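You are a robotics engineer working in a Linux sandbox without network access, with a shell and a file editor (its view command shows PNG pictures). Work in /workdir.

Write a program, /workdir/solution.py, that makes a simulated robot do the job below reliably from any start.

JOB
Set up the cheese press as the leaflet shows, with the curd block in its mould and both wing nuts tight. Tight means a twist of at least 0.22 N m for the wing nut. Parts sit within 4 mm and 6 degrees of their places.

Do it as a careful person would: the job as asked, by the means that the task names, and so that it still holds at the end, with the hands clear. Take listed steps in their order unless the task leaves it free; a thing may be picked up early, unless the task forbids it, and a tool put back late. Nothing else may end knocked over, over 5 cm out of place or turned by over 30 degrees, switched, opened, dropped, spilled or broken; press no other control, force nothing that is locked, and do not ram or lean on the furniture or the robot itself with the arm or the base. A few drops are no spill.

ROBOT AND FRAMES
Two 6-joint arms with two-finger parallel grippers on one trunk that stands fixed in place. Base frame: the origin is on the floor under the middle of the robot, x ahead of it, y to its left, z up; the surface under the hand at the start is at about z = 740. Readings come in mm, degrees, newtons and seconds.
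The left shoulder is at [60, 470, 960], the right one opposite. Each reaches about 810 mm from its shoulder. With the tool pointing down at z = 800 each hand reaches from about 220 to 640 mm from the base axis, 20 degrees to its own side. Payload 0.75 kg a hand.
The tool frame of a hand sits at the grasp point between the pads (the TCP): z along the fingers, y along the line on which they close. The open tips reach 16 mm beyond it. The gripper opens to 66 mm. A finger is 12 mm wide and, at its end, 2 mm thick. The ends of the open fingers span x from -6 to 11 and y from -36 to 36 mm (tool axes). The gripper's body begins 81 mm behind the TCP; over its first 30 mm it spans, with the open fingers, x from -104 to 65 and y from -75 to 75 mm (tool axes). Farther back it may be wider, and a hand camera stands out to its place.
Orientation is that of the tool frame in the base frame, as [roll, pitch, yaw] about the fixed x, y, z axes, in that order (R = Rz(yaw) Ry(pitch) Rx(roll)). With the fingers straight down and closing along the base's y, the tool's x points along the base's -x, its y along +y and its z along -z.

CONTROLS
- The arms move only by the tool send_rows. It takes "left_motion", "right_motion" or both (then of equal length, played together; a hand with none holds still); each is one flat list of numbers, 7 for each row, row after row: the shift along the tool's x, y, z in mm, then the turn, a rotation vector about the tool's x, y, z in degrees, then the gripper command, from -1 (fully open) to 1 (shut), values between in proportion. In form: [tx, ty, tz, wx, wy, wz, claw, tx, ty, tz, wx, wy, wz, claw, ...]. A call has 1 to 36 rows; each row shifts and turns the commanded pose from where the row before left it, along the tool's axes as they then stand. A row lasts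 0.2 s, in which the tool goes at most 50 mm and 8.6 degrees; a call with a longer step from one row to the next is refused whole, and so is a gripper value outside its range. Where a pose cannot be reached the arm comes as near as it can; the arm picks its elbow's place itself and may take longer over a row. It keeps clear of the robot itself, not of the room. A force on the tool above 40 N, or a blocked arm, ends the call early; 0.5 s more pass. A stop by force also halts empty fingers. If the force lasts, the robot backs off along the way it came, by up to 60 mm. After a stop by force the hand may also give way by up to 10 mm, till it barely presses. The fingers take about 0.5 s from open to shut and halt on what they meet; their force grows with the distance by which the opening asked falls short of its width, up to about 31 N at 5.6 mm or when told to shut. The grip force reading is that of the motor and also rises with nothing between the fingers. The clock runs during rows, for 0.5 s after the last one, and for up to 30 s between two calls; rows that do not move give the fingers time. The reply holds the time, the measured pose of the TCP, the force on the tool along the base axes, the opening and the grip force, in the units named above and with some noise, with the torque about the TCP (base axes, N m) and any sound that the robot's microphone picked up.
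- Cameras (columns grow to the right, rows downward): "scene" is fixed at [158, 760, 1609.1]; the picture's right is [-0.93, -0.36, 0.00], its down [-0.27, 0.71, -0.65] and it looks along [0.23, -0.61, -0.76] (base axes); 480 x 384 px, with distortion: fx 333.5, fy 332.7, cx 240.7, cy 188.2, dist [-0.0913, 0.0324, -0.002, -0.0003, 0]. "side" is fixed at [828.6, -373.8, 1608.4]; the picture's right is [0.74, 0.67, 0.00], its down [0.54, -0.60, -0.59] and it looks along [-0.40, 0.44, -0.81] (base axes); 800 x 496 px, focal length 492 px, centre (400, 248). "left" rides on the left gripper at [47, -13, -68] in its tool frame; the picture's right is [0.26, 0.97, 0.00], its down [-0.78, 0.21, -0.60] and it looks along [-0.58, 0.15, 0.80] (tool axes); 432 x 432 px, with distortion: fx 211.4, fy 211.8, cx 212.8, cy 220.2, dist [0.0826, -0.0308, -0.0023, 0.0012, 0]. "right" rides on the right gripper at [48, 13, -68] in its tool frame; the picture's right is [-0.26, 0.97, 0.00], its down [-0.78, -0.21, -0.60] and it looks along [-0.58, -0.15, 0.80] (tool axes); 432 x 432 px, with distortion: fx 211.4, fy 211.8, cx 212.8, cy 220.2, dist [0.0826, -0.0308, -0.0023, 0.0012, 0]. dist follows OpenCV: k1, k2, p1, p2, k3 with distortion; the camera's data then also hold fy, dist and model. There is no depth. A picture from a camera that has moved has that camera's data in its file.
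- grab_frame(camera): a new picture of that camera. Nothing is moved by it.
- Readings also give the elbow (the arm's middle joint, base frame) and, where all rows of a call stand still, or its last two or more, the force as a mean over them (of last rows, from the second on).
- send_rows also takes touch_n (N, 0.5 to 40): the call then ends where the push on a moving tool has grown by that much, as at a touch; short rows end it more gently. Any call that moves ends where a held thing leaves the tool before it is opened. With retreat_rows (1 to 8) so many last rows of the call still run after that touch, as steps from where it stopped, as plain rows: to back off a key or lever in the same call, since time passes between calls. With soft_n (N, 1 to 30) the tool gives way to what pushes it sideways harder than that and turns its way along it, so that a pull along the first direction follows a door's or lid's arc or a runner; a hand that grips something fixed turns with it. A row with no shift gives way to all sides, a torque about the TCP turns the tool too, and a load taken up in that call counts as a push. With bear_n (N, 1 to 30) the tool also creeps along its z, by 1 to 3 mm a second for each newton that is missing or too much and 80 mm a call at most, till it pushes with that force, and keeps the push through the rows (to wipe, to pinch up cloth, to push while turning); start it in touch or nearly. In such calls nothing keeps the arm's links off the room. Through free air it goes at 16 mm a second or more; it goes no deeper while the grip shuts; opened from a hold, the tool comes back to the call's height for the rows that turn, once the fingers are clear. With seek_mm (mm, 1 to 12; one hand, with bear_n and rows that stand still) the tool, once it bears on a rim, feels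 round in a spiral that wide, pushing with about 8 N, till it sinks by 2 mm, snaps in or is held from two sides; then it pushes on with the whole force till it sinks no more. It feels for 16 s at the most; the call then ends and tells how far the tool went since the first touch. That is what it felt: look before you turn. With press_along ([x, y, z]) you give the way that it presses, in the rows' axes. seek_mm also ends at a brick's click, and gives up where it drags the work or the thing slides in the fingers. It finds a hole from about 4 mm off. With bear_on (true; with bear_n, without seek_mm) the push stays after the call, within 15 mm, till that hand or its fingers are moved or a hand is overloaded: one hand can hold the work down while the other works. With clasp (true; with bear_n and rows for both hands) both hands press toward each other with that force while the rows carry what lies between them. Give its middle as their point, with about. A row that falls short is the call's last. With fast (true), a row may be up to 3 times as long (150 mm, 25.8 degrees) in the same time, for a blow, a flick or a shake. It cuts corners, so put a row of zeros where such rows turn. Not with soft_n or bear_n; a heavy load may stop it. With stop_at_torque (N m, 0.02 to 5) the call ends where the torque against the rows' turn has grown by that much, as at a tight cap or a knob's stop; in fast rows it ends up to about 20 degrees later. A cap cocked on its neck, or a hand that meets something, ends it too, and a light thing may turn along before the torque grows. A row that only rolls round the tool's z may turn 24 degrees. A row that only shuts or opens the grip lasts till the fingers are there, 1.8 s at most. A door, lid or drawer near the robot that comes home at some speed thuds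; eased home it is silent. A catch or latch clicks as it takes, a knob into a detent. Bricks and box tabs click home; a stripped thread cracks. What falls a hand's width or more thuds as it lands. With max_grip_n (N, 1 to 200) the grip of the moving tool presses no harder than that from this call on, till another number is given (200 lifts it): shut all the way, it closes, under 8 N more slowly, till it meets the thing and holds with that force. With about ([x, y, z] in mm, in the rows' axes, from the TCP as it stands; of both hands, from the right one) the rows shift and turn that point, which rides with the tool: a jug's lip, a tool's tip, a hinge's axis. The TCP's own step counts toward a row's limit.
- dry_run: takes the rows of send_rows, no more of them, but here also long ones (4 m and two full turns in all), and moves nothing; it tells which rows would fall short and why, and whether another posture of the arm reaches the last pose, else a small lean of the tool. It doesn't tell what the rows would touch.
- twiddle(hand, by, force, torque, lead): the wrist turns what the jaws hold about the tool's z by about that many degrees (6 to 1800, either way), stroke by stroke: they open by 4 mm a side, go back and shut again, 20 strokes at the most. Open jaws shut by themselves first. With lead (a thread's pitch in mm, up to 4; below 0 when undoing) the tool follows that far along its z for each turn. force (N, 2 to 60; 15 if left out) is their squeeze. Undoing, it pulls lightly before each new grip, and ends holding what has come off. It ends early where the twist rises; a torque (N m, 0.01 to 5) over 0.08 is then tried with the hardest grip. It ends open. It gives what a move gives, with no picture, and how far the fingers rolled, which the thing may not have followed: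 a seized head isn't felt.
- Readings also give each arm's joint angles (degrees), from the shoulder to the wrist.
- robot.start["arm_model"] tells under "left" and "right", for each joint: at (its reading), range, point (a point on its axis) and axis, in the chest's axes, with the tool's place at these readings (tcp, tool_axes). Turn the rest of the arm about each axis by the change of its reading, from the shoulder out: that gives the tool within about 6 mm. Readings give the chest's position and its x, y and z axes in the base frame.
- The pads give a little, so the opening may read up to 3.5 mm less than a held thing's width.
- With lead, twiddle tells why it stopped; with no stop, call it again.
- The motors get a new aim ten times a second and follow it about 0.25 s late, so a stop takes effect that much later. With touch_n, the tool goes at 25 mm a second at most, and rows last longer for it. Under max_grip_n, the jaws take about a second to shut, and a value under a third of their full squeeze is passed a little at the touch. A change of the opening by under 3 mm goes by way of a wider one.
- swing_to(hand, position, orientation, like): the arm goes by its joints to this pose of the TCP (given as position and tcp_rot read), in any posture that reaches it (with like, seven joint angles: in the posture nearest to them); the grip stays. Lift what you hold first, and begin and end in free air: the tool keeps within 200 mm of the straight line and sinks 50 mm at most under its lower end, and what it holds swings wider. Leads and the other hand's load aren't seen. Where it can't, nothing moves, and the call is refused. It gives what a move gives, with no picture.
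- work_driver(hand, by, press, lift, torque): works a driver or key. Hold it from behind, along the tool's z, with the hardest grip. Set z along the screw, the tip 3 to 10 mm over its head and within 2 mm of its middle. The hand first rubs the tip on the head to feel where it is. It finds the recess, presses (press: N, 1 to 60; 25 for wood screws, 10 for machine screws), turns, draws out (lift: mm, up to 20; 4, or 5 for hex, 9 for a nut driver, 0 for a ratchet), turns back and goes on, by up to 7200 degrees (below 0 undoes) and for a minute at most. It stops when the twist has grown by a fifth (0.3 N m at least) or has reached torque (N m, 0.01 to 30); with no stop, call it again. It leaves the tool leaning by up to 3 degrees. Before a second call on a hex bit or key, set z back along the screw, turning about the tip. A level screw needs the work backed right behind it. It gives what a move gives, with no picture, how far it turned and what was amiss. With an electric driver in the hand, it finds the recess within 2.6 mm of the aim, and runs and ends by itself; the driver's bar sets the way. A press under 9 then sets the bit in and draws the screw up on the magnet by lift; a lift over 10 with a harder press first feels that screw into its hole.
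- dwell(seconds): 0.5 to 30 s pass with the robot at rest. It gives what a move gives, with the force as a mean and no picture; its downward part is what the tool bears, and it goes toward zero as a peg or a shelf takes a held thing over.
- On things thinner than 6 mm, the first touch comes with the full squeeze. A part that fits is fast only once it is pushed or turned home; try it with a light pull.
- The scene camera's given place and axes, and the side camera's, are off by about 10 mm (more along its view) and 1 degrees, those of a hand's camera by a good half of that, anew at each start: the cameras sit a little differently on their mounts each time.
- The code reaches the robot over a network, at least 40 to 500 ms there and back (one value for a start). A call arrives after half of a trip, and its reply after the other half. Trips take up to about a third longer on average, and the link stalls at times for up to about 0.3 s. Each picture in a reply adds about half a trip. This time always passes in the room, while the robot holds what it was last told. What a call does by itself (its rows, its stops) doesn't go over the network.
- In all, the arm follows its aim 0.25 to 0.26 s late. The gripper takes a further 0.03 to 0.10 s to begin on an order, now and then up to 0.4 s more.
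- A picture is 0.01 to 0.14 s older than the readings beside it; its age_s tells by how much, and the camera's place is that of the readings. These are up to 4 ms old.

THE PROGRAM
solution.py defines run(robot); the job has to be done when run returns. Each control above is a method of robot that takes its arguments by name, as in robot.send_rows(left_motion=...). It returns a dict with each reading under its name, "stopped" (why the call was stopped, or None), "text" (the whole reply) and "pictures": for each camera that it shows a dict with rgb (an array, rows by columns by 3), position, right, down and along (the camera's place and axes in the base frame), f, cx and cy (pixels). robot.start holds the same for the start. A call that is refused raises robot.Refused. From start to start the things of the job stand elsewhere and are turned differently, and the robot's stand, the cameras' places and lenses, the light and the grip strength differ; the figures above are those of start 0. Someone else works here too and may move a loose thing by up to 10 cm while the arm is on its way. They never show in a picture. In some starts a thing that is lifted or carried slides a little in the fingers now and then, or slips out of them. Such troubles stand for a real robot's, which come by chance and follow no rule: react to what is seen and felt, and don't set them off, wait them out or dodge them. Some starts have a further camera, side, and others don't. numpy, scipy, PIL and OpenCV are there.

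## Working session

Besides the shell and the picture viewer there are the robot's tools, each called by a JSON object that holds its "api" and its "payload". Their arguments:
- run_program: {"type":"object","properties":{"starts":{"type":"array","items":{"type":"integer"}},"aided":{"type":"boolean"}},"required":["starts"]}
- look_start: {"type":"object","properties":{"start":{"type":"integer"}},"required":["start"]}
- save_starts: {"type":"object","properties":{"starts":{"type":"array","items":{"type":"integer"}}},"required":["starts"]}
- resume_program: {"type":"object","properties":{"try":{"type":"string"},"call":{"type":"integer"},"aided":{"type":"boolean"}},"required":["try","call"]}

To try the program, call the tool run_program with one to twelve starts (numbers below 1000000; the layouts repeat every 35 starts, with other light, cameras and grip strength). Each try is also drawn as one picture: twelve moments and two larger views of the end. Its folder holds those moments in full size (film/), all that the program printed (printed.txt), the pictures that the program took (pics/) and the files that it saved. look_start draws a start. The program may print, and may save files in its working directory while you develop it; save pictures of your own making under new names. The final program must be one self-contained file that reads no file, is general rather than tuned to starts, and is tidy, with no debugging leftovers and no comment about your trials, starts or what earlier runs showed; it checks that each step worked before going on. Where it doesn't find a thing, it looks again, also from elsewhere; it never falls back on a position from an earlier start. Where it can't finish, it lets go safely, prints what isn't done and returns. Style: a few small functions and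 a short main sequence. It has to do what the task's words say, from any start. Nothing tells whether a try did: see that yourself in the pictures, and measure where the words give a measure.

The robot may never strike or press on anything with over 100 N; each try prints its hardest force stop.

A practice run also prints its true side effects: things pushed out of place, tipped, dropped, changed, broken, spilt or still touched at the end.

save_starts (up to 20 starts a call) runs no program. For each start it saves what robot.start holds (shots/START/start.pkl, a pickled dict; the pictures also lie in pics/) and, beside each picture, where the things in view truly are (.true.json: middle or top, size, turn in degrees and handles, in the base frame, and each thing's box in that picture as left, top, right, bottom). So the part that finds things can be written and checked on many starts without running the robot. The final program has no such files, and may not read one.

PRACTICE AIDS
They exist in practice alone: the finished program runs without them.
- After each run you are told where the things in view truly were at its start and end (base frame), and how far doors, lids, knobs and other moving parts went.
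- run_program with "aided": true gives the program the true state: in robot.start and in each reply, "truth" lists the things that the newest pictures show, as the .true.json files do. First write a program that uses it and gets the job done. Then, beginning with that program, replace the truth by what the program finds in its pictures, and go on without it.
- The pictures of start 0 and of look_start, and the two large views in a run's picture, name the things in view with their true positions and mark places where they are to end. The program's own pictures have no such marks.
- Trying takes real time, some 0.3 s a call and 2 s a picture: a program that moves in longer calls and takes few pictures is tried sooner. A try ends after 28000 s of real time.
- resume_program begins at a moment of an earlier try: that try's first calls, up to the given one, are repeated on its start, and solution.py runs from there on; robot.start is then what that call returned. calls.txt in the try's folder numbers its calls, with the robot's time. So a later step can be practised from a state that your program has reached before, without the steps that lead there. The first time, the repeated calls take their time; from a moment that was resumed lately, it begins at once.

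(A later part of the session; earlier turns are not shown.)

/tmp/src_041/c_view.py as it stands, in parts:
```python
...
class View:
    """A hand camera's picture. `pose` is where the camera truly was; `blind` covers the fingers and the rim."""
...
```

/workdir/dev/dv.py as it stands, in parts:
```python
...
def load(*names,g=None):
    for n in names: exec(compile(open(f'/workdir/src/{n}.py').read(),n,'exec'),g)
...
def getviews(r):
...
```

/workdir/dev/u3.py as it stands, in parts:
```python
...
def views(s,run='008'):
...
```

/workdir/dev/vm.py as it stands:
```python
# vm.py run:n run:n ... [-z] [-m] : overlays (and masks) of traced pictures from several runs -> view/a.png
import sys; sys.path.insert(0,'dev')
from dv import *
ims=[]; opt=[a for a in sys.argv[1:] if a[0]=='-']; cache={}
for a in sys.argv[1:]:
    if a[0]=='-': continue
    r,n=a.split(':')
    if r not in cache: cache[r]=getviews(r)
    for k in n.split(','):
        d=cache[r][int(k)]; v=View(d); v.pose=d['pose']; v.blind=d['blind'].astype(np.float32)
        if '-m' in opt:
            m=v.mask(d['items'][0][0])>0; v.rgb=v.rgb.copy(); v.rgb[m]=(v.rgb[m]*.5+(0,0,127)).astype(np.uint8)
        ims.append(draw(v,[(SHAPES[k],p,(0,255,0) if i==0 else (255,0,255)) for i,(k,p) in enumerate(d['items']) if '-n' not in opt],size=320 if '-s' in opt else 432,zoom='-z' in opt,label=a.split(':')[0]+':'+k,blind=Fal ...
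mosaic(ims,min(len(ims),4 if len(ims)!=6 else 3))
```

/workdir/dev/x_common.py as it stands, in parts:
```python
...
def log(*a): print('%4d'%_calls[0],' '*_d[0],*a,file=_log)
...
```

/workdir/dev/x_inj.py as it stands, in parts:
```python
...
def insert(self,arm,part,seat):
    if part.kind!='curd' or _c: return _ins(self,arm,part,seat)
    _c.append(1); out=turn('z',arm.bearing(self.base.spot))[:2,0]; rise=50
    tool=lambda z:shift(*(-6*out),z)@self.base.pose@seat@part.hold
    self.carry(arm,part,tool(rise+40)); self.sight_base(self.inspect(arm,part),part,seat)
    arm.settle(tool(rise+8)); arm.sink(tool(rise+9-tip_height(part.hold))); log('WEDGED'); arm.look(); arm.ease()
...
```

```bash
cd /workdir; head -c 29000 src/g_work.py
```

```text
# ---------------------------------------------------------------- the work

LOOKOUTS = ((290, 450, 15, 0), (300, 220, 0, -10), (280, 40, -10, 0), (420, 60, -45, 10), (460, 200, 0, 0), (480, 400, -15, -10))
LATTICE = [np.array((x, y * side)) for side in (-1, 1) for y in (90, 270, 450) for x in (660, 490, 320)]
COUNTS = {kind: 1 + (kind in ("sleeve", "nut")) for kind in COLOURS}
NEAR, ASKEW, HELD = (6, 6, 0.7, 0.7, 0.7, 5), (3, 3, 3, 3, 3, 3), (3, 0.4, 3, 0.7, 5, 0.7)
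STANDING, KNOWN = (3, 3, 2, 0.5, 0.5, 1.5), (0.4, 0.4, 0.4, 0.15, 0.15, 0.25)
SEATED, THREADED, ALONG_TABLE = (3, 3, 3, 2, 2, 2), (2, 2, 2, 0.3, 0.3, 40), (2, 2, 0.3, 0.01, 0.01, 0.01)
ENCLOSED = ("curd", "block")
# How well a seated part has to fit the picture, and by how much its height may seem off.
CHECKS = {"grid": (0.6, 4.5), "mould": (0.4, 4.5), "curd": (0.27, 20), "block": (0.5, 20), "bar": (0.7, 4.5), "sleeve": (0.5, 9)}
PITCH, TIGHT, FORK, PAD, IDLE = 1.25, 0.36, 26, 3.5, 52


class Bench:
    def __init__(self, robot):
        self.robot, self.parts = robot, []
        self.arms = [Arm(robot, side) for side in ("left", "right")]
        self.busy = self.arms[0]

    def use(self, arm):
        if arm is not self.busy:
            self.busy.park()
        self.busy = arm
        return arm

    def nearer(self, spot):
        return min(self.arms, key=lambda arm: norm(arm.shoulder[:2] - spot))

    def loose(self, *kinds):
        return [part for part in self.parts if part.kind in kinds and part.seat is None]

    @property
    def base(self):
        return self.loose("base")[0]

    def is_stationed(self, tolerance):
        return min(norm(ends - rods(STATION), axis=1).max() for ends in permutations(rods(self.base.pose))) < tolerance

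    def place(self, part, pose):
        """Notes where a part is; what is seated goes with the base."""
        part.pose = min((pose @ yaw for yaw in symmetries(part.kind)), key=lambda pose: norm(pose - part.pose))
        for other in self.parts:
            if other.seat is not None:
                other.pose = self.base.pose @ other.seat

    # ------------------------------------------------------------ looking

    def peer(self, spot, swing=0):
        """A picture of a spot on the table, from cruising height."""
        arm = self.use(self.nearer(spot))
        bearing, distance = arm.bearing(spot), norm(spot - arm.shoulder[:2])
        radius = np.clip(distance - 90, 260, 520)
        lean = np.clip((distance - radius - 90) / 6, -25, 15)
        arm.travel(arm.above(flat(*arm.shoulder[:2], bearing - swing / 4) @ shift(radius) @ turn("z", swing) @ downward(lean)))
        return arm.look()

    def stoop(self, part):
        """Up to three pictures of a part from different sides, from as close as the hand can safely come."""
        middle, others, views = apply(part.pose, part.shape.middle), solids(self.parts) + [PLATFORM], []
        arm = self.use(self.nearer(middle[:2]))
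        for swing in (0, 50, -50, 100, -100, 150, -150):
            for back, lean in product(np.arange(70, 230, 20) + part.shape.radius, (0, 15, -15, 30, 45)):
                tool = flat(*middle[:2], arm.bearing(middle) + swing, middle[2]) @ downward(lean) @ shift(15, 0, -back)
                eye = apply(inv(PLATFORM[1]) @ tool, arm.mount[:3, 3])
                if (len(views) < 3 and arm.slack(tool) > 5 and gap(hand(OPEN), tool, others) > 25
                        and not PLATFORM[0].hides([middle - (0, 0, TABLE)], eye)[0]):
                    arm.travel(tool)
                    views.append(arm.look())
                    break
        return views

    def refit(self, view, part, spread=NEAR):
        """Corrects a part's pose by a picture. False if it does not show where it should, None if that place is hidden."""
        pose = part.pose
        if spread != KNOWN and part.kind != "curd" and pose[2, 3] < TABLE + 6 and pose[2, 2] > 0.995:
            pose = flat(*part.spot, heading(pose[:, 0]))
        elif spread != KNOWN and part.kind != "base" and pose[2, 2] < 0.995:
            spread = ASKEW
        spread = np.maximum(spread, {"curd": (0, 0, 4, 6, 6, 0), "nut": (0, 0, 0, 0, 0, 20)}.get(part.kind, 0))
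        found = search(view, part.kind, pose, spread, solids(self.parts, part))
        if found.quality < 0.22 or found.share < 0.08:
            return False if found.share > 0.15 else None
        self.place(part, found.pose)
        return True

    def miss(self, part):
        """A part that does not show from close by is sought from above. If it is there after all, it is trusted next time."""
        if norm(part.spot - part.missed) > 5:
            part.missed = part.spot
            raise Mishap(f"the {part.kind} does not show where it was")

    def confirm(self, arm, part, spread=NEAR):
        """A close look before the hand goes down."""
        planned, part.doubtful = part.spot, True
        if not self.refit(arm.look(), part, spread):
            self.miss(part)
        if norm(part.spot - planned) > 12:
            raise Mishap(f"the {part.kind} has moved")

    def relocate(self, part):
        """Looks for a part where it was believed to be, and then all over the table. It may lie anyhow."""
        if part.kind == "base":
            return self.relocate_base(part)
        known, last, best = [other for other in self.parts if other is not part], part.pose, (0.22, None)
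        seats = [seat_on(self.base.pose, part.kind, side) for side in (1, -1)[:COUNTS[part.kind]]]
        spots = sorted(LATTICE, key=lambda spot: norm(spot - part.spot) + 200 * (self.nearer(spot) is not self.nearer(part.spot)))
        for spot in [part.spot] + spots:
            views = [self.peer(spot, swing) for swing in (40, 0, -40)]
            found = hunt(views, part, known, seats, [last] + [other.pose for other in find(views, part.kind, known)])
            if found[0][0] > max(best[0] - 0.05, 0.17):
                part.pose = found[0][1]
                found = hunt(views + self.stoop(part), part, known, seats, [last] + [pose for _, pose in found[:3]])
                best = max(best, found[0], key=lambda pair: pair[0])
            if best[0] > (0.5 if part.failed or part.kind == "sleeve" else 0.38):
                break
        if best[1] is None:
            raise Stuck(f"the {part.kind} cannot be found")
        part.pose = best[1]
        part.pose = max(equivalents(part), key=lambda pose: round(pose[2, 2], 2))

    def relocate_base(self, base):
        views = [self.peer(base.spot)]
        if self.refit(views[0], base, LEVEL):
            return
        known = [part for part in self.parts if part is not base and part.seat is None]
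        for spot, swing in [(base.spot, 40), (base.spot, -40)] + [(spot, swing) for swing in (0, 35) for spot in LATTICE]:
            views.append(self.peer(spot, swing))
            for found in find(views[-2:], "base", known):
                return self.place(base, found.pose)
        raise Stuck("the base cannot be found")

    def inspect(self, arm, part):
        """Measures how the part lies in the hand, where it may have slid or swung, and returns the picture."""
        view, believed, spin = arm.look(), arm.pose @ inv(part.hold), 20 * (part.kind == "nut")
        pads, slides = arm.pose @ shift(3, 0, 8), np.arange(-3, part.shape.corners[:, 2].max() / 2.5 + 3, 3)
        starts = [shift(z=-slide) @ pads @ turn("y", swing) @ inv(pads) @ believed @ turn("z", yaw)
                  for slide, swing, yaw in product(slides, (0, 7, -7, 15, -15, 28, -28), {0, spin, -spin})]
        colour, freedom = (0, 80) if part.kind == "block" else (0.5, 200)
        found = max((view.fit(part.shape, start, np.add(HELD, (0, 0, 0, 0, 0, spin / 2))) for start in starts),
                    key=lambda found: found.quality + colour * view.agreement(part.kind, found.pose)
                    - norm(untwist(inv(believed) @ found.pose)[:5]) / freedom)
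        part.pose, part.hold, part.clarity = found.pose, inv(found.pose) @ arm.pose, found.quality
        if found.quality < 0.3 or norm(untwist(inv(believed) @ found.pose)[3:5]) > 12:
            raise Mishap(f"the {part.kind} has shifted in the fingers")
        return view

    # ------------------------------------------------------------ handling

    def reach(self, arm, part, tool):
        """Brings the open fingers round a part."""
        arm.move(tool @ shift(z=-27))
        arm.trim(tool @ shift(z=-27), 1.5)
        arm.move(tool @ shift(z=-8), 6)
        if arm.sink(tool) > 4.5:
            raise Mishap(f"the fingers do not get round the {part.kind}")
        arm.ease()
        sag = arm.sag.copy()
        if abs(arm.force[2]) < 5:
            arm.trim(tool, 2)
            if arm.pose[2, 3] > tool[2, 3] + 2.5:
                arm.sink(tool)
                arm.trim(tool, 2)
        arm.sag = sag  # the fingertips may have dragged on the table

    def pick(self, part, way):
        """Takes a part as planned, after a close look."""
        arm, part.pose = self.use(way.arm), way.source
        arm.opening = way.opening
        arm.travel(way.source @ way.approach @ BACK)
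        self.confirm(arm, part)
        tool = part.pose @ way.approach
        if arm.slack(tool) < 0:
            part.doubtful = False
            raise Mishap(f"the {part.kind} is too far for this grip")
        part.failed.append(way.width)
        self.reach(arm, part, tool)
        hold = way.hold @ shift(*(inv(tool) @ arm.pose)[:3, 3] * (1, 0, 1))
        arm.grip(0, max_grip_n=12 if part.kind == "curd" else 200)
        width = min(way.width, FITS[part.kind].width)
        if not max(width - 3.5, 1.5) < arm.width < way.width + 3:
            arm.grip(way.opening)
            raise Mishap(f"the {part.kind} was not caught")
        part.hold, part.failed, arm.least_width = hold, [], max(width - 5, 1.5)
        if part.kind == "nut" and part.pose[2, 3] > TABLE + 155 and not part.upset and arm.tug():
            self.leave_nut(arm, part)
            raise Mishap("the nut is on its thread already")
        arm.lift(30, 12)

    def carry(self, arm, part, goal):
        """Takes the tool to the goal low over the table, and higher where something is in the way."""
        others = solids(self.parts, part) + [PLATFORM]

        def clear(tool):
            pose = tool @ inv(part.hold)
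            return (apply(pose, part.shape.corners)[:, 2].min() > TABLE + 25 and gap(hand(loosened(part.kind)), tool, others) > 16
                    and min(gap(part.shape, shift(z=-slide) @ pose, others) for slide in (0, 22)) > 16)

        change = arm.solve(goal) - arm.joints
        path = [arm.true_pose(arm.joints + k * change) for k in np.linspace(0, 1, 2 + int(max(abs(change) / (3, 5, 5, 8, 8, 8))))]
        heights = [next((z for z in np.arange(tool[2, 3], CRUISE, 12) if clear(arm.above(tool, z))), CRUISE) for tool in path]
        path = [arm.above(tool, max(heights[max(i - 1, 0):i + 3])) for i, tool in enumerate(path)]
        arm.follow(line(arm.pose, path[0], 25) + path[1:] + line(path[-1], goal, 25))

    def let_go(self, arm, part):
        part.pose, part.hold, arm.least_width = arm.pose @ inv(part.hold), None, -math.inf
        opening = min(arm.width + 11, OPEN)
        arm.grip(opening, max_grip_n=200)
        if part.kind == "curd" and arm.width < opening - 3:
            self.free_fingers(arm, opening)
            self.distrust(part)
            raise Mishap("the fingertips have met the mould")
        if abs(arm.pose[2, 1]) > 0.55:  # the part rests on the lower finger and has to slide off
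            arm.grip(OPEN)
            tip = shift(*apply(arm.pose, (4, -33 * np.sign(arm.pose[2, 1]), 14.5)))
            swing = [tip @ righting(arm.pose, angle) @ inv(tip) @ arm.pose for angle in np.linspace(0, tilt(-arm.pose[:, 2]), 12)]
            arm.follow(takewhile(lambda tool: arm.slack(tool) > 0, swing), free=False)
        arm.lift(55)

    def free_fingers(self, arm, opening):
        """Rises by steps with the fingers drawn in, until they can open."""
        for _ in range(5):
            arm.grip(36, max_grip_n=12)
            arm.lift(10, 4)
            arm.grip(opening, max_grip_n=200)
            if arm.width > opening - 3:
                return

    def distrust(self, part):
        """The part of the stack that comes before this one is looked for afresh."""
        if part.kind in STACK[1:] and (below := self.seated(STACK[STACK.index(part.kind) - 1])):
            below.seat, below.doubtful = None, True

    def put_down(self, arm, part, goal):
        tool = goal @ landing(part.kind, part.hold)
        self.carry(arm, part, shift(z=30) @ tool)
        arm.sink(shift(z=-3) @ tool)
        arm.ease()
        self.let_go(arm, part)
        was_level, part.pose = tilt(part.pose[:, 2]) < 12, flat(*part.spot, heading(part.pose[:, 0]))
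        part.doubtful = not (was_level and self.refit(arm.look(), part))

    def recover(self):
        """After a mishap: sets down what the hand still holds, and looks for whatever may have moved."""
        arm = self.busy
        for part in self.parts:
            if part.hold is not None and arm.least_width > -math.inf:
                arm.lift(40)
                held = Carry(0, arm, hold=part.hold, width=round(arm.width))
                way = plan_landing([held], part, held, solids(self.parts, part), [])
                if not way:
                    raise Stuck(f"there is no room for the {part.kind}")
                self.put_down(arm, part, way.goal)
            elif part.hold is not None:
                fallen = arm.pose @ inv(part.hold)
                part.pose, part.hold = flat(*fallen[:2, 3], heading(fallen[:, 0])), None
        if arm.opening < OPEN and any(part.doubtful for part in self.parts):
            arm.grip(arm.opening or min(arm.width + 11, OPEN), max_grip_n=200)
            arm.lift(50)
            arm.grip(OPEN)
        for part in self.parts:
            if part.doubtful:
                self.relocate(part)
                part.doubtful = False
                if part.kind in FITS and part.kind != "nut" and not self.lacking(part.kind):
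                    self.adopt(part)

    def adopt(self, part):
        """A part may have come to rest just where it belongs."""
        for side, pose, yaw in product((1, -1), equivalents(part), symmetries(part.kind)):
            seat = seat_on(self.base.pose, part.kind, side) @ yaw
            error = untwist(inv(seat) @ pose)
            if norm(error[:2]) < 4.5 and abs(error[2]) < 3.5 and norm(error[3:5]) < 4 and abs(error[5]) < 6 + 10 * (part.kind == "sleeve"):
                part.pose, part.seat = seat, inv(self.base.pose) @ seat
                return

    def sight_base(self, view, part, seat):
        """Like refit, in a picture past the held part. If that is to go on a rod, the rod's end tells most."""
        seen, rod = self.refit(view, self.base, KNOWN), self.base.pose @ shift(seat[0, 3])
        if part.kind in STUDS:
            found = max((view.fit(STUDS[part.kind], rod @ shift(x, y), ALONG_TABLE, solids([part]), spans=(4, 3, 2, 2))
                         for x, y in product((0, 4, -4), repeat=2)), key=lambda found: found.quality - norm((found.pose - rod)[:2, 3]) / 50)
            if found.quality > 0.6:
                self.place(self.base, shift(*(found.pose - rod)[:2, 3]) @ self.base.pose)
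                return True
        return seen

    def insert(self, arm, part, seat):
        """Lowers the held part to its seat on the base. Where it does not go in, tries again a little to the side."""
        fit = FITS[part.kind]
        rise = fit.entry - fit.seat

        def tool(z, aside=(0, 0)):
            pose = shift(*aside, z) @ self.base.pose @ seat @ part.hold
            if arm.slack(pose) < -3:
                raise Mishap(f"the {part.kind} cannot reach its seat in this grip")
            return pose

        def has_gone_in(depth):
            clarity = part.clarity * (part.kind == "curd")
            self.inspect(arm, part)
            error = untwist(inv(self.base.pose @ seat) @ part.pose)
            return error[2] < depth + 5 and norm(error[3:5]) < 4 and part.clarity > 0.68 * clarity

        self.carry(arm, part, tool(rise + 40))
        self.base.doubtful, seen = True, [self.sight_base(self.inspect(arm, part), part, seat)]
        aside, drift = np.zeros(2), turn("z", arm.bearing(self.base.spot))[:2, 0] * (-1.2 if part.kind == "curd" else 0.8)
        for attempt in range(6):
            arm.steer([arm.solve(tool(rise + 16))])
            seen.append(self.sight_base(self.inspect(arm, part), part, seat))
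            if False in seen and True not in seen:
                self.miss(self.base)
            arm.settle(tool(rise + {"curd": 8, "nut": 5.5}.get(part.kind, 4), aside))
            depth = rise + 9 - tip_height(part.hold) if part.kind == "curd" else fit.drop - 1
            home = tool(depth, aside - drift)
            if self.start_thread(arm, part, home) if part.kind == "nut" else arm.wriggle(home) and has_gone_in(depth):
                if part.kind in ENCLOSED:
                    arm.hover(tool(depth if part.kind == "curd" else (arm.pose - tool(0))[2, 3] + 3.5))
                else:
                    arm.ease()
                self.base.doubtful = False
                return
            aside = turn("z", 137 * attempt)[:2, 0] * (0.5 + 0.2 * attempt) + np.clip(18 * part.pose[:2, 2], -1.6, 1.6)
            arm.move(arm.above(arm.pose, tool(rise + 16)[2, 3] + 6), 6, free=False)
            seen = []
        self.distrust(part)
        raise Mishap(f"the {part.kind} does not go in")

    def is_seated(self, view, part, seat):
        self.refit(view, self.base, STANDING)
        goal = self.base.pose @ seat
        found = sight(view, part.kind, goal, LEVEL if part.kind in ENCLOSED else SEATED, solids(self.parts, part))
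        error, (quality, height) = untwist(inv(goal) @ found.pose), CHECKS[part.kind]
        return found.quality > quality and norm(error[:2]) < 5 and abs(error[2]) < height

    def start_thread(self, arm, nut, home):
        """Sets the nut on the rod's end and turns it under light pressure. True if it then holds against a pull."""
        if norm((home - arm.pose)[:2, 3]) > 3.5:
            return False
        arm.sink(home)
        start, nut.turned, nut.bears = upright(arm.pose @ inv(nut.hold)), 165 - arm.joints[5], False
        arm.follow([start @ turn("z", 1400 * k) @ shift(2.2 * math.sin(math.pi * min(1.5 * k, 1)), 0, -4 - k)
                    @ turn("z", -(1400 + nut.turned) * k) @ nut.hold for k in np.linspace(0, 1, 45)[1:]], free=False)
        return arm.tug()

    def leave_nut(self, arm, nut):
        """Lets go of a nut that has taken the thread."""
        nut.seat, nut.arm, nut.doubtful = inv(self.base.pose) @ upright(arm.pose @ inv(nut.hold)), arm, False
        self.let_go(arm, nut)
        nut.pose = self.base.pose @ nut.seat

    def straddle(self, arm, nut, offset=0.0):
        """Sets the half-open fingers to both sides of the hub, between the wings, with a stroke of the wrist ahead."""
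        def stance():
            pose = flat(*nut.spot, heading(nut.pose[:, 0]), self.base.pose[2, 3] + ROD_TOP + 9)
            return min((pose @ yaw @ downward() @ shift(-offset) for yaw in symmetries("nut")), key=lambda tool: abs(arm.solve(tool)[5] + 80))

        self.use(arm).grip(OPEN)
        if offset or not arm.aligned or norm((stance() - arm.pose)[:3, 3]) > 8:
            arm.travel(shift(z=35) @ stance())
            self.sight_nut(arm.look(), nut)
            arm.settle(stance(), 1)
        else:
            arm.roll(arm.solve(stance())[5] - arm.goal[5], pace=22)
        arm.grip(FORK)
        if arm.width > FORK + 3:
            arm.grip(OPEN)
            arm.lift(35)
            raise Mishap("the fingers have met the nut's wings")

    def sight_nut(self, view, nut):
        found = search(view, "nut", nut.pose, THREADED, solids(self.parts, nut))
        if found.quality < 0.18:
            nut.seat, nut.doubtful = None, True
            raise Mishap("the nut is not on its rod")
        nut.pose = upright(found.pose)
        nut.seat = inv(self.base.pose) @ nut.pose

    def advance(self, nut, angle):
        """Notes how far the nut went with a stroke of that angle, the first part of which is idle."""
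        angle = max(angle - IDLE, 0)
        nut.pose = nut.pose @ shift(z=-PITCH * angle / 360) @ turn("z", -angle)
        nut.seat, nut.turned = inv(self.base.pose) @ nut.pose, nut.turned + angle

    def tow(self, tow):
        """Pinches a rod and draws the base along."""
        arm, base = self.use(tow.arm), self.base
        arm.opening = 40
        arm.travel(shift(z=85) @ tow.tools[0])
        self.confirm(arm, base)
        slip = min(rods(base.pose) - rods(tow.track[0])[0], key=norm)
        tools = [shift(*slip * k) @ tool for k, tool in zip(np.linspace(1, 0, len(tow.tools)), tow.tools)]
        arm.settle(tools[0], 1.5)
        arm.grip(0)
        lead = np.zeros(3)
        for tool in tools[1:] + tools[-1:] * 2:
            if not 4 < arm.width < 11 or arm.slack(shift(*lead) @ tool) < 0 or not arm.follow([shift(*lead) @ tool], free=False):
                break
            lead += 0.6 * (tool[:3, 3] - arm.pose[:3, 3])
            lead *= min(1, 70 / (norm(lead) + 1e-9))
        arm.ease()
        self.place(base, tow.track[np.argmin([norm(tool[:3, 3] - arm.pose[:3, 3]) for tool in tools])])
        arm.grip(40)
        arm.lift(85)

    def push(self, part):
        """Slides a part that no grip can take with the shut fingers."""
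        arm, start, end = plan_push(self.arms, part, solids(self.parts, part))
        if not arm:
            raise Stuck(f"the {part.kind} is out of reach")
        self.use(arm).opening = OPEN
        arm.travel(arm.above(start, start[2, 3] + 100))
        self.confirm(arm, part)
        arm.grip(0)
        arm.move(shift(z=45) @ start)
        level = shift(z=max(arm.sink(start) - 4, 0))
        arm.follow(line(level @ start, level @ end, 8), free=False)
        part.pose, part.failed = shift(*(end - start)[:2, 3] * 0.6) @ part.pose, [0] * (part.failed.count(0) + 1)
        arm.ease()

    def move_aside(self, part, side=1, taboo=()):
        """Sets a part down in a free place from where it can be seated. False if no hand can take it."""
        taker = plan_taker(self.arms, part, self.base.pose if self.is_stationed(25) else STATION, side)
        way = plan_shift(self.arms, part, taker, solids(self.parts, part), [(SHAPES["base"], STATION), *taboo])
        if way:
            self.pick(part, way)
            self.put_down(way.arm, part, way.goal)
        return bool(way)

    def make_accessible(self, part, side):
        """Moves the part to a handier place, or else takes off a mould that it is caught in, or moves a neighbour, or pushes the part."""
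        if np.count_nonzero(part.failed) < 3 and self.move_aside(part, side):
            return
        mould = self.seated("mould")
        if part.kind == "curd" and mould and norm(apply(inv(mould.pose) @ part.pose, part.shape.middle) - mould.shape.middle) < 12:
            mould.seat = None
            self.move_aside(mould)
            return
        neighbours = [other for other in self.loose(*FITS) if other is not part and gap(part.shape, part.pose, solids([other])) < 45]
        crowded = next(pickups(self.arms, part, solids(set(self.parts) - {part, *neighbours})), None)
        if np.count_nonzero(part.failed) > 2 or not (crowded and any(map(self.move_aside, neighbours))):
            self.push(part)

    # ------------------------------------------------------------ steps, each true once it is done

    def survey(self):
        """Finds the parts, and with their help the arms' joint offsets."""
        views = []
        self.arms[1].park()
        for arm, (x, y, yaw, lean) in product(self.arms, LOOKOUTS):
            self.use(arm).travel(flat(x, y * arm.sign, yaw * arm.sign, CRUISE + 5) @ downward(lean))
            views.append(arm.look())
        for kinds, spread in ((("leaflet", "base", "bar", "mould", "board", "grid", "block"), ROUGH), (COUNTS, LEVEL)):
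            self.parts = []
            for kind in kinds:
                self.parts += find(views, kind, self.parts, COUNTS[kind], spread)
            calibrate(self.arms, self.parts)
            for view in views:
                view.pose = view.arm.true_pose(view.joints) @ view.arm.mount
        for kind in ("base", "bar", "mould", "block", "curd", "sleeve", "nut"):
            while len(self.loose(kind)) < COUNTS[kind]:
                self.parts.append(Part(kind, flat(560, 300 if kind in ("mould", "curd") else -300, 0)))
                self.relocate(self.parts[-1])
        return True

    def uncover_grid(self):
        """Takes the curd off the grid, where it may lie and even hide it."""
        curd = self.loose("curd")[0]
        if not self.loose("grid"):
            self.parts.append(Part("grid", flat(*curd.spot, heading(curd.pose[:, 0]))))
        grid = self.loose("grid")[0]
        if gap(curd.shape, curd.pose, solids([grid])) > 4:
            return True
        if not self.move_aside(curd):
            self.push(curd)
        grid.doubtful = True

    def fetch_base(self):
        """Brings the base to where the hands can stand upright over both rods."""
        if self.is_stationed(13):
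            return True
        tow, track, blocking = plan_tows(self.arms, self.base, [part for part in self.parts if part is not self.base and part.seat is None])
        if not any(self.move_aside(part, taboo=track) for part in blocking):
            self.tow(tow)
            for part in blocking:
                part.doubtful = True

    def seated(self, kind, side=0):
        return next((part for part in self.parts if part.kind == kind and part.seat is not None
                     and side * (part.spot - self.base.spot)[1] >= 0), None)

    def lacking(self, kind):
        """The first part of the stack that has to be seated before this one and is not."""
        return next((below for below in takewhile(kind.__ne__, STACK) if not self.seated(below)), None)

    def install(self, kind, side=0):
        if self.seated(kind, side):
            return True
        if not self.is_stationed(25) and not self.fetch_base():
            return False
        if below := self.lacking(kind):
            self.install(below)
            return False
        for stray in self.loose(*FITS.keys() - {kind}):
            if bottoms(stray.shape, stray.pose) > 25 and norm(stray.spot - self.base.spot) < 120:
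                return self.make_accessible(stray, 1)
        seat = seat_on(self.base.pose, kind, side)
        ways = [(plan_seating(self.arms, part, seat, solids(self.parts, part)), part) for part in self.loose(kind)]
        way, part = min(ways, key=lambda pair: (pair[1].pose[2, 3] < TABLE + 25, pair[0].cost if pair[0] else 100 + norm(pair[1].spot - seat[:2, 3])))
        if not way or part.failed and way.cost > 8:
            return self.make_accessible(part, side)
        arm, seat = way.arm, inv(self.base.pose) @ way.goal
        self.use(arm).opening = OPEN
        arm.travel(shift(z=FITS[kind].entry - FITS[kind].seat + 40) @ way.goal @ way.hold)
        self.confirm(arm, self.base, STANDING)
        self.base.doubtful = False
        self.pick(part, way)
        self.insert(arm, part, seat)
        if kind == "nut":
            return self.leave_nut(arm, part)
        self.let_go(arm, part)
        if self.is_seated(arm.look(), part, seat):
            part.seat, part.pose, part.doubtful = seat, self.base.pose @ seat, False

    def run_down(self, side, angle=math.inf):
        """Spins a nut on by its wings until it has made that angle or begins to bear."""
        if not self.install("nut", side):
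            return False
        nut = self.seated("nut", side)
        for _ in range(20):
            if nut.turned > angle or nut.bears:
                nut.arm.grip(OPEN)
                return True
            self.straddle(nut.arm, nut)
            self.advance(nut, nut.arm.roll(165 - nut.arm.joints[5], pace=16 if nut.turned < 1600 else 5, stop_at_torque=0.13))
            nut.bears = nut.arm.stopped and nut.turned > 1400
        nut.seat, nut.doubtful = None, True
        raise Mishap("the nut does not go down")

    def tighten(self, side):
        """Pushes both wings round in small steps until the twist is well above the mark."""
        if not self.run_down(side):
            return False
        nut = self.seated("nut", side)
        arm = nut.arm
        self.straddle(arm, nut, PAD)
        start, wrist, angle = arm.true_pose(arm.goal) @ shift(PAD), arm.joints[5], 25
        while arm.joints[5] < 160 and arm.torque[2] < TIGHT and norm(apply(arm.pose, (PAD, 0, 0))[:2] - nut.spot) < 6:
            angle += 3 if angle > IDLE - 15 else 6
            arm.follow([start @ turn("z", angle) @ shift(-PAD)], free=False)
        tight = arm.torque[2
```

```bash
cd /workdir; tail -c +29001 src/g_work.py; grep -n -v "hunt\|aligned" runs/042_start148/trace.txt | cut -c1-600 | head -20
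```

```text
] >= TIGHT and angle > IDLE - 25
        self.advance(nut, arm.joints[5] - wrist)
        arm.roll(-15)
        arm.grip(OPEN)
        arm.lift(40)
        return tight

    def persist(self, step, *arguments):
        mishaps = []
        for _ in range(30):
            try:
                self.recover()
                if step(*arguments):
                    return
            except Mishap as mishap:
                mishaps.append(str(mishap))
                if mishaps.count(str(mishap)) > 9:
                    raise Stuck(mishap) from None
                print(f"Trying again: {mishap}.")
        raise Stuck("it went wrong too often")

    def withdraw(self):
        """Sets down what is held and takes the hands clear."""
        for part in self.parts:
            part.doubtful = False
        for action in (self.recover, lambda: self.busy.grip(OPEN, max_grip_n=200), self.busy.park):
            with suppress(Exception):
                action()


def run(robot):
    bench = Bench(robot)
    steps = [("find the parts", bench.survey), ("uncover the grid", bench.uncover_grid), ("place the base", bench.fetch_base)]
    steps += [(f"fit the {kind}", bench.install, kind) for kind in STACK]
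    steps += [("fit the right sleeve", bench.install, "sleeve", -1), ("fit the left sleeve", bench.install, "sleeve", 1),
              ("screw on the right nut", bench.run_down, -1, 1900), ("screw on the left nut", bench.run_down, 1),
              ("tighten the left nut", bench.tighten, 1), ("tighten the right nut", bench.tighten, -1),
              ("check the left nut", bench.tighten, 1), ("check the right nut", bench.tighten, -1)]
    try:
        while steps:
            bench.persist(*steps[0][1:])
            steps.pop(0)
        print("The press is set up.")
    except Exception as reason:
        print(f"Gave up: {reason}. Not done: {', '.join(step[0] for step in steps)}.")
    finally:
        bench.withdraw()
1:   0  persist survey
2:   0   survey
5:  30    relocate block(560,-300,740|0 t0)
29: 175     at block(315,86,820|41 t24) [320.1 79.7 801.9] {((526.0, -240.0, 760.0), -12.0, 0)}
30: 175    relocate sleeve(560,-300,740|0 t0)
60: 359     at sleeve(433,-174,769|-8 t56) [429.1 -166.4 774.9] {((630.0, -281.0, 750.0), 105.0, 0), ((440.0, -199.0, 750.0), 118.0, 0)}
61: 359    relocate sleeve(560,-300,740|0 t0)
90: 537     at sleeve(629,-274,750|39 t90) [635.6 -281.3 750.5] {((630.0, -281.0, 750.0), 105.0, 0), ((440.0, -199.0, 750.0), 118.0, 0)}
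91: 537   leaflet(840,-97,744|-94 t1) base(402,-11,741|131 t0) bar(662,-444,740|74 t0) board(455,348,740|17 t0) mould(388,231,740|4 t0) curd(432,385,750|7 t2) grid(636,216,740|11 t0) nut(599,-14,740|60 t0) nut(601,-15,740|58 t0) block(315,86,820|41 t24) sleeve(433,-174,769|-8 t56) sleeve(629,-274,750|39 t90) [-1.3 0.5 -0.4 5.7 1.2 -7.3] [0.9 1.1 -2.7 -2.8 2.0 -0.5]
92: 537  persist uncover_grid
93: 537  persist fetch_base
94: 537   pick block(315,86,820|41 t24) L150 c25.2 ->(480,530,740|53 t0)
95: 539    see block [0.5 2.8 2.7 -0.6 -1.1 -2.3] q0.05 sh0.94 
96: 539    MISS [([526.0, -240.0, 760.0], -12.0, 0)]
97: 539    !! Mishap the block does not show where it was 
98: 542   relocate block(315,86,820|-139 t24)
121: 685    at block(315,87,820|-139 t25) [320.4 79.9 802.1] {((526.0, -240.0, 760.0), -12.0, 0)}
122: 685   pick block(315,87,820|-139 t25) L140 c22.7 ->(390,530,740|10 t0)
123: 688    see block [4.3 2.3 7.9 -2.3 0.1 -4.4] q0.05 sh0.92 
124: 688    MISS [([526.0, -240.0, 760.0], -12.0, 0)]
```

```bash
cd /workdir; ls runs/042_start148 | head -30; cat dev/s1.py; cat dev/s2.py | head -60; python3 - <<'E'
import sys; sys.path.insert(0,'dev')
from dv import *
V=getviews('042_148'); print(sorted(V)[:20])
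T={}
for n in sorted(V)[:12]:
    for k,t in V[n]['truth']: T[(k,tuple(t['centre']))]=t['yaw']
print(T)
E
python3 dev/vm.py 042_148:7,9,11,13,15,17,20,22,24,26,28,30 -s
```

```text
calls.txt
film
film.png
hunts.seq
pics
printed.txt
solution.py
state_0.pkl
state_537.pkl
trace.txt
views.seq
import re,glob,numpy as np,sys
np.set_printoptions(suppress=True,precision=1)
num=lambda s:np.array([float(x) for x in s.split()])
rows={}
for f in sorted(sum([glob.glob('runs/%s*/trace.txt'%r) for r in sys.argv[1:]],[])):
    L=open(f).read().split('\n'); kind=arm=None
    for i,l in enumerate(L):
        m=re.search(r'pick (\w+)\(.*?\) ([LR])(\d+) c\S+ ->\((-?\d+),(-?\d+),\d+\|(-?\d+)',l)
        if m: kind,arm,lean=m.group(1),m.group(2),int(m.group(3)); g=num(' '.join(m.group(4,5))); yaw=float(m.group(6))
        if 'trimmed' in l and 'sunk' in L[i-1] and 'sunk' in L[i+1] and kind in('curd','block','mould','grid','bar','sleeve'):
            sh=np.array((60,470 if arm=='L' else -470)); r=(g-sh)/np.linalg.norm(g-sh); t=np.array((-r[1],r[0]))
            v=lambda l:num(re.search(r'\[(.*?)\]',l).group(1))
            a,b,c=v(L[i-1]),v(l),v(L[i+1]); nx=L[i+2]
            rows.setdefault((kind,arm),[]).append((a[:2]@r,a[:2]@t,b[:2]@r,b[:2]@t,b[2],c[:2]@r,c[:2]@t,c[2],lean))
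            if kind=='curd': print(f[5:17],arm,lean,np.array(rows[kind,arm][-1][:8]),'calls',int(L[i+1].split()[0])-int(l.split()[0]),re.search(r'q[\d.]+.*',nx).group(0) if 'held' in nx else '',yaw)
for k,v in rows.items(): v=np.array(v); print(k,len(v),'mean',v.mean(0),'sd',v.std(0))
import re,glob,numpy as np,sys,pickle
np.set_printoptions(suppress=True,precision=1,linewidth=200)
def seq(p):
    with open(p,'rb') as f:
        while 1:
            try: yield pickle.load(f)
            except EOFError: return
MID=dict(base=87.5,grid=6,mould=25,curd=20,block=20,bar=9,sleeve=10,nut=12)
R={}
for d in sorted(sum([glob.glob('runs/%s*'%r) for r in sys.argv[1:]],[])):
    tr=open(d+'/trace.txt').read().split('\n')
    held={int(l.split()[0]) for l in tr if ' held [' in l}
    for v in seq(d+'/views.seq'):
        if v['n'] not in held or not v['items']: continue
        kind,pose=v['items'][0]
        if kind not in('curd','block','mould','grid','bar'): continue
        T=[t for k,t in v['truth'] if k==kind]; B=[t for k,t in v['truth'] if k=='base']; M=[t for k,t in v['truth'] if k=='mould']
        if not T or not B: continue
        sh=np.array((60,470 if v['side']=='left' else -470)); b=np.array(B[0]['centre'][:2]); a=np.radians(B[0]['yaw']); ax=np.array((np.cos(a),np.sin(a)))
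        if ax[0]<0: ax=-ax
        ay=np.array((-ax[1],ax[0])); P=np.array([ax,ay])
        t=np.array(T[0]['centre']); z=t[2]-740-MID[kind]
        bb=[p for k,p in v['items'] if k=='base']
        mid=pose[:3,:3]@(0,0,MID[kind])+pose[:3,3]
        err=P@(mid[:2]-bb[0][:2,3])-P@(t[:2]-b) if bb else np.full(2,np.nan)
        m=P@(np.array(M[0]['centre'][:2])-b) if M and kind!='mould' else np.full(2,np.nan)
        entry=dict(grid=57,mould=57,curd=97,block=97,bar=175)[kind]
        stage='in' if z<entry-3 else 'low' if z<entry+24 else 'high'
        if T[0]['tilt']<8: R.setdefault((kind,v['side'],stage),[]).append([*P@(t[:2]-b),*err,*m])
        if kind=='curd' and stage=='in': print(d[5:],v['n'],P@(t[:2]-b),'tilt',T[0]['tilt'],'mould',m)
for k in sorted(R): v=np.array(R[k]); print(k,len(v),'true/err/mould mean',np.nanmean(v,0),'sd',np.nanstd(v,0))
[7, 9, 11, 13, 15, 17, 20, 22, 24, 26, 28, 30, 32, 34, 36, 38, 40, 42, 44, 46]
{('base', (401.0, -17.0, 827.0)): -50.0, ('grid', (636.0, 206.0, 746.0)): 10.0, ('mould', (389.0, 223.0, 765.0)): -177.0, ('curd', (434.0, 375.0, 772.0)): -174.0, ('block', (526.0, -240.0, 760.0)): -12.0, ('bar', (653.0, -451.0, 749.0)): 74.0, ('sleeve', (630.0, -281.0, 750.0)): 105.0, ('sleeve', (416.0, -260.0, 750.0)): 116.0, ('nut', (597.0, -20.0, 752.0)): 59.0, ('nut', (267.0, -309.0, 752.0)): 76.0, ('board', (457.0, 338.0, 746.0)): -73.0, ('leaflet', (837.0, -107.0, 873.0)): -95.0}
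```

View /workdir/view/a.png

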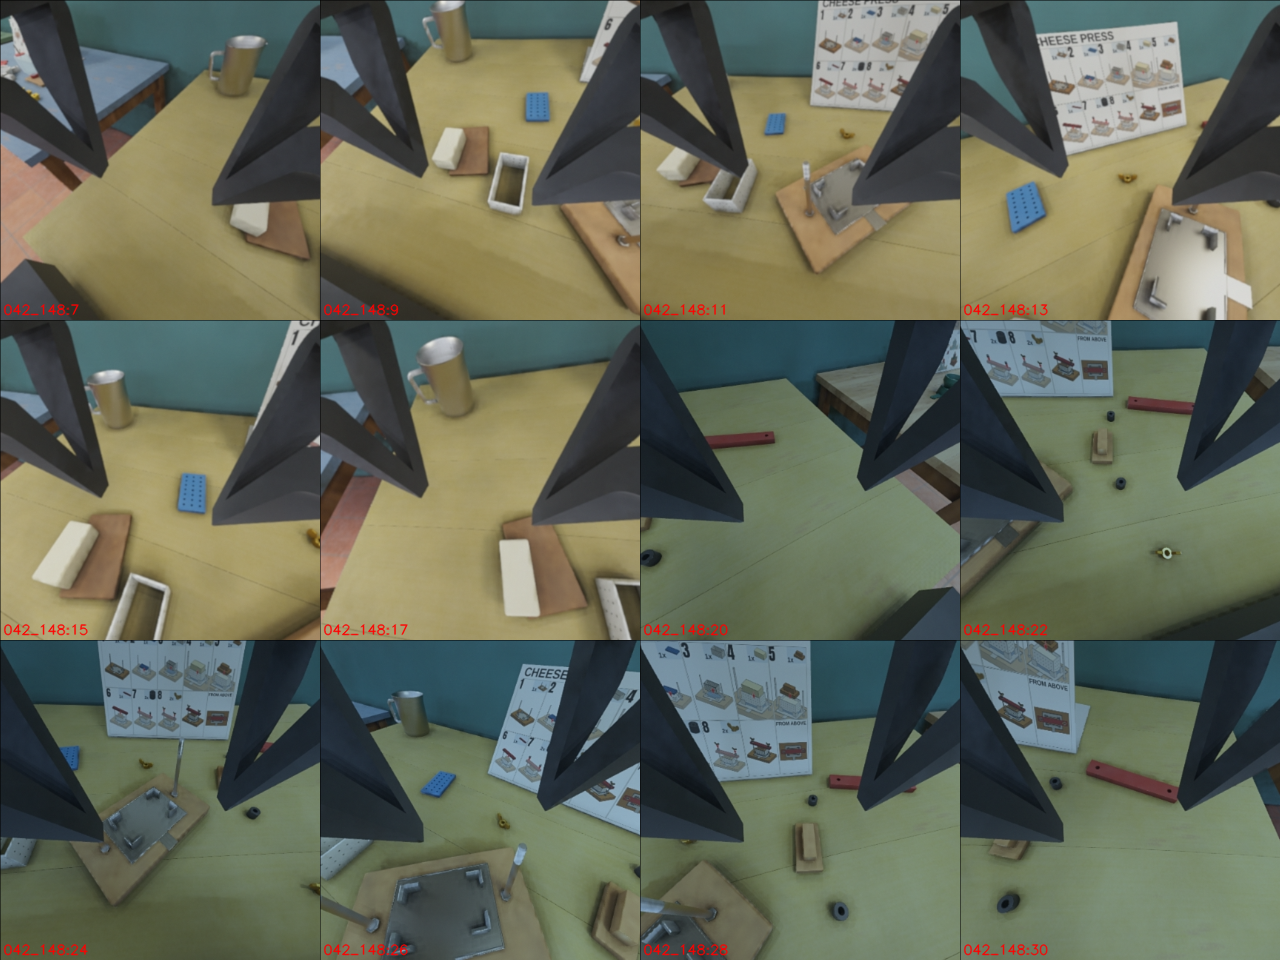

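```bash
cd /workdir; ls shots | wc -l; python3 - <<'E'
import sys; sys.path.insert(0,'dev')
from dv import *
import os
def mode(v):
    red, green, blue = np.log(v.smooth + 8).transpose(2, 0, 1)
    t=np.array([red-green,green-blue,green]); ok=v.blind==0
    table=(abs(t[0]-0.07)<0.1)&(abs(t[1]-0.45)<0.2)&ok
    H,xe,ye=np.histogram2d(t[0][ok],t[1][ok],bins=(np.arange(-.4,.5,.02),np.arange(0.1,1.1,.04)))
    H=cv2.GaussianBlur(H,(0,0),1); i,j=np.unravel_index(H.argmax(),H.shape)
    return xe[i]+.01,ye[j]+.02,*np.median(t[:,table],axis=1)[:2],table.sum()/ok.sum()
for d in sorted(glob.glob('runs/04[0-2]_*')+glob.glob('runs/03[5-9]_*')):
    r=d[5:8]+'_'+d.split('start')[1]
    if not os.path.exists(d+'/views.seq'): continue
    V=[]
    with open(d+'/views.seq','rb') as f:
        while f.peek(1) and len(V)<12: V.append(pickle.load(f))
    if len(V)<12 or V[0]['n']>10: continue
    out=[]
    for x in (V[1],V[7]):
        v=View(x); v.blind=x['blind'].astype(np.float32); out.append(np.array(mode(v)))
    print(r,*out)
E
```

```text
35
035_70 [0.07 0.36 0.07 0.37 0.67] [0.09 0.4  0.1  0.38 0.77]
035_72 [0.09 0.36 0.08 0.37 0.72] [0.05 0.36 0.05 0.35 0.7 ]
035_74 [0.07 0.36 0.08 0.36 0.73] [0.05 0.36 0.04 0.35 0.71]
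035_77 [0.07 0.36 0.07 0.35 0.64] [0.07 0.4  0.06 0.38 0.8 ]
035_82 [0.09 0.4  0.09 0.39 0.64] [0.07 0.36 0.07 0.37 0.64]
035_89 [0.07 0.36 0.08 0.38 0.62] [0.09 0.4  0.09 0.4  0.73]
036_83 [0.11 0.4  0.12 0.39 0.68] [0.07 0.36 0.08 0.37 0.78]
036_86 [0.07 0.4  0.07 0.41 0.65] [0.09 0.36 0.09 0.37 0.82]
036_87 [0.11 0.4  0.12 0.42 0.66] [0.09 0.4  0.1  0.41 0.73]
036_88 [0.09 0.36 0.08 0.36 0.73] [0.05 0.32 0.05 0.33 0.75]
036_91 [0.07 0.4  0.07 0.39 0.63] [0.07 0.4  0.06 0.39 0.81]
036_92 [0.13 0.4  0.13 0.41 0.65] [0.11 0.4  0.11 0.41 0.81]
037_23 [0.11 0.44 0.1  0.42 0.64] [0.09 0.36 0.09 0.38 0.69]
037_24 [0.13 0.44 0.12 0.43 0.62] [0.13 0.44 0.13 0.45 0.79]
037_25 [0.09 0.36 0.09 0.36 0.71] [0.05 0.32 0.06 0.33 0.69]
037_27 [0.11 0.36 0.12 0.39 0.67] [0.03 0.32 0.03 0.33 0.78]
037_28 [0.11 0.36 0.11 0.38 0.68] [0.09 0.36 0.08 0.35 0.8 ]
037_30 [0.07 0.36 0.07 0.38 0.73] [0.11 0.4  0.1  0.38 0.76]
039_26 [0.03 0.32 0.03 0.33 0.76] [0.05 0.32 0.05 0.33 0.78]
039_29 [0.07 0.36 0.08 0.39 0.75] [0.05 0.36 0.06 0.37 0.8 ]
039_31 [0.07 0.36 0.06 0.36 0.65] [-0.05  0.28 -0.02  0.34  0.19]
039_32 [0.07 0.4  0.08 0.39 0.73] [0.13 0.4  0.13 0.41 0.66]
039_33 [0.03 0.36 0.03 0.34 0.66] [0.15 0.44 0.14 0.42 0.74]
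039_34 [0.07 0.4  0.06 0.39 0.74] [0.11 0.4  0.1  0.4  0.71]
040_17 [0.13 0.4  0.13 0.41 0.62] [0.11 0.4  0.12 0.41 0.74]
040_21 [0.07 0.4  0.08 0.39 0.63] [0.07 0.36 0.07 0.38 0.78]
040_22 [0.07 0.4  0.06 0.39 0.66] [0.07 0.4  0.07 0.42 0.79]
040_48 [0.11 0.44 0.1  0.43 0.7 ] [0.07 0.4  0.06 0.38 0.76]
040_51 [0.11 0.4  0.11 0.39 0.63] [0.15 0.44 0.14 0.42 0.76]
040_53 [0.09 0.44 0.09 0.44 0.73] [0.11 0.44 0.11 0.43 0.74]
041_106 [0.13 0.44 0.13 0.43 0.65] [0.09 0.4  0.09 0.4  0.76]
041_108 [0.09 0.4  0.1  0.39 0.69] [0.07 0.36 0.07 0.38 0.72]
041_110 [0.09 0.4  0.09 0.39 0.53] [0.07 0.36 0.08 0.37 0.76]
041_111 [0.13 0.36 0.13 0.36 0.66] [0.07 0.36 0.07 0.36 0.68]
041_113 [0.11 0.4  0.11 0.4  0.67] [0.07 0.36 0.07 0.38 0.73]
041_114 [0.09 0.36 0.09 0.38 0.73] [0.09 0.4  0.09 0.39 0.7 ]
041_115 [0.09 0.4  0.1  0.41 0.65] [0.07 0.4  0.07 0.38 0.75]
041_116 [0.07 0.36 0.08 0.39 0.74] [0.09 0.4  0.09 0.42 0.74]
041_119 [0.07 0.4  0.07 0.4  0.68] [0.13 0.44 0.12 0.43 0.75]
041_120 [0.09 0.36 0.11 0.39 0.68] [0.07 0.36 0.06 0.35 0.75]
041_125 [0.05 0.36 0.06 0.36 0.71] [0.09 0.36 0.09 0.35 0.75]
041_128 [0.13 0.4  0.13 0.39 0.63] [0.01 0.32 0.01 0.31 0.72]
042_129 [0.01 0.32 0.01 0.32 0.68] [0.07 0.32 0.07 0.34 0.78]
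042_130 [0.09 0.4  0.09 0.39 0.74] [0.07 0.36 0.08 0.39 0.72]
042_132 [0.11 0.44 0.11 0.44 0.66] [0.09 0.4  0.1  0.42 0.75]
042_133 [0.07 0.32 0.06 0.31 0.66] [0.09 0.32 0.09 0.32 0.79]
042_135 [0.09 0.36 0.1  0.38 0.73] [0.13 0.4  0.12 0.41 0.76]
042_140 [0.07 0.4  0.08 0.4  0.68] [0.07 0.4  0.07 0.4  0.76]
042_148 [0.07 0.36 0.07 0.38 0.7 ] [-0.11  0.24  0.01  0.27  0.  ]
042_155 [0.07 0.32 0.07 0.35 0.68] [0.09 0.36 0.09 0.35 0.77]
```

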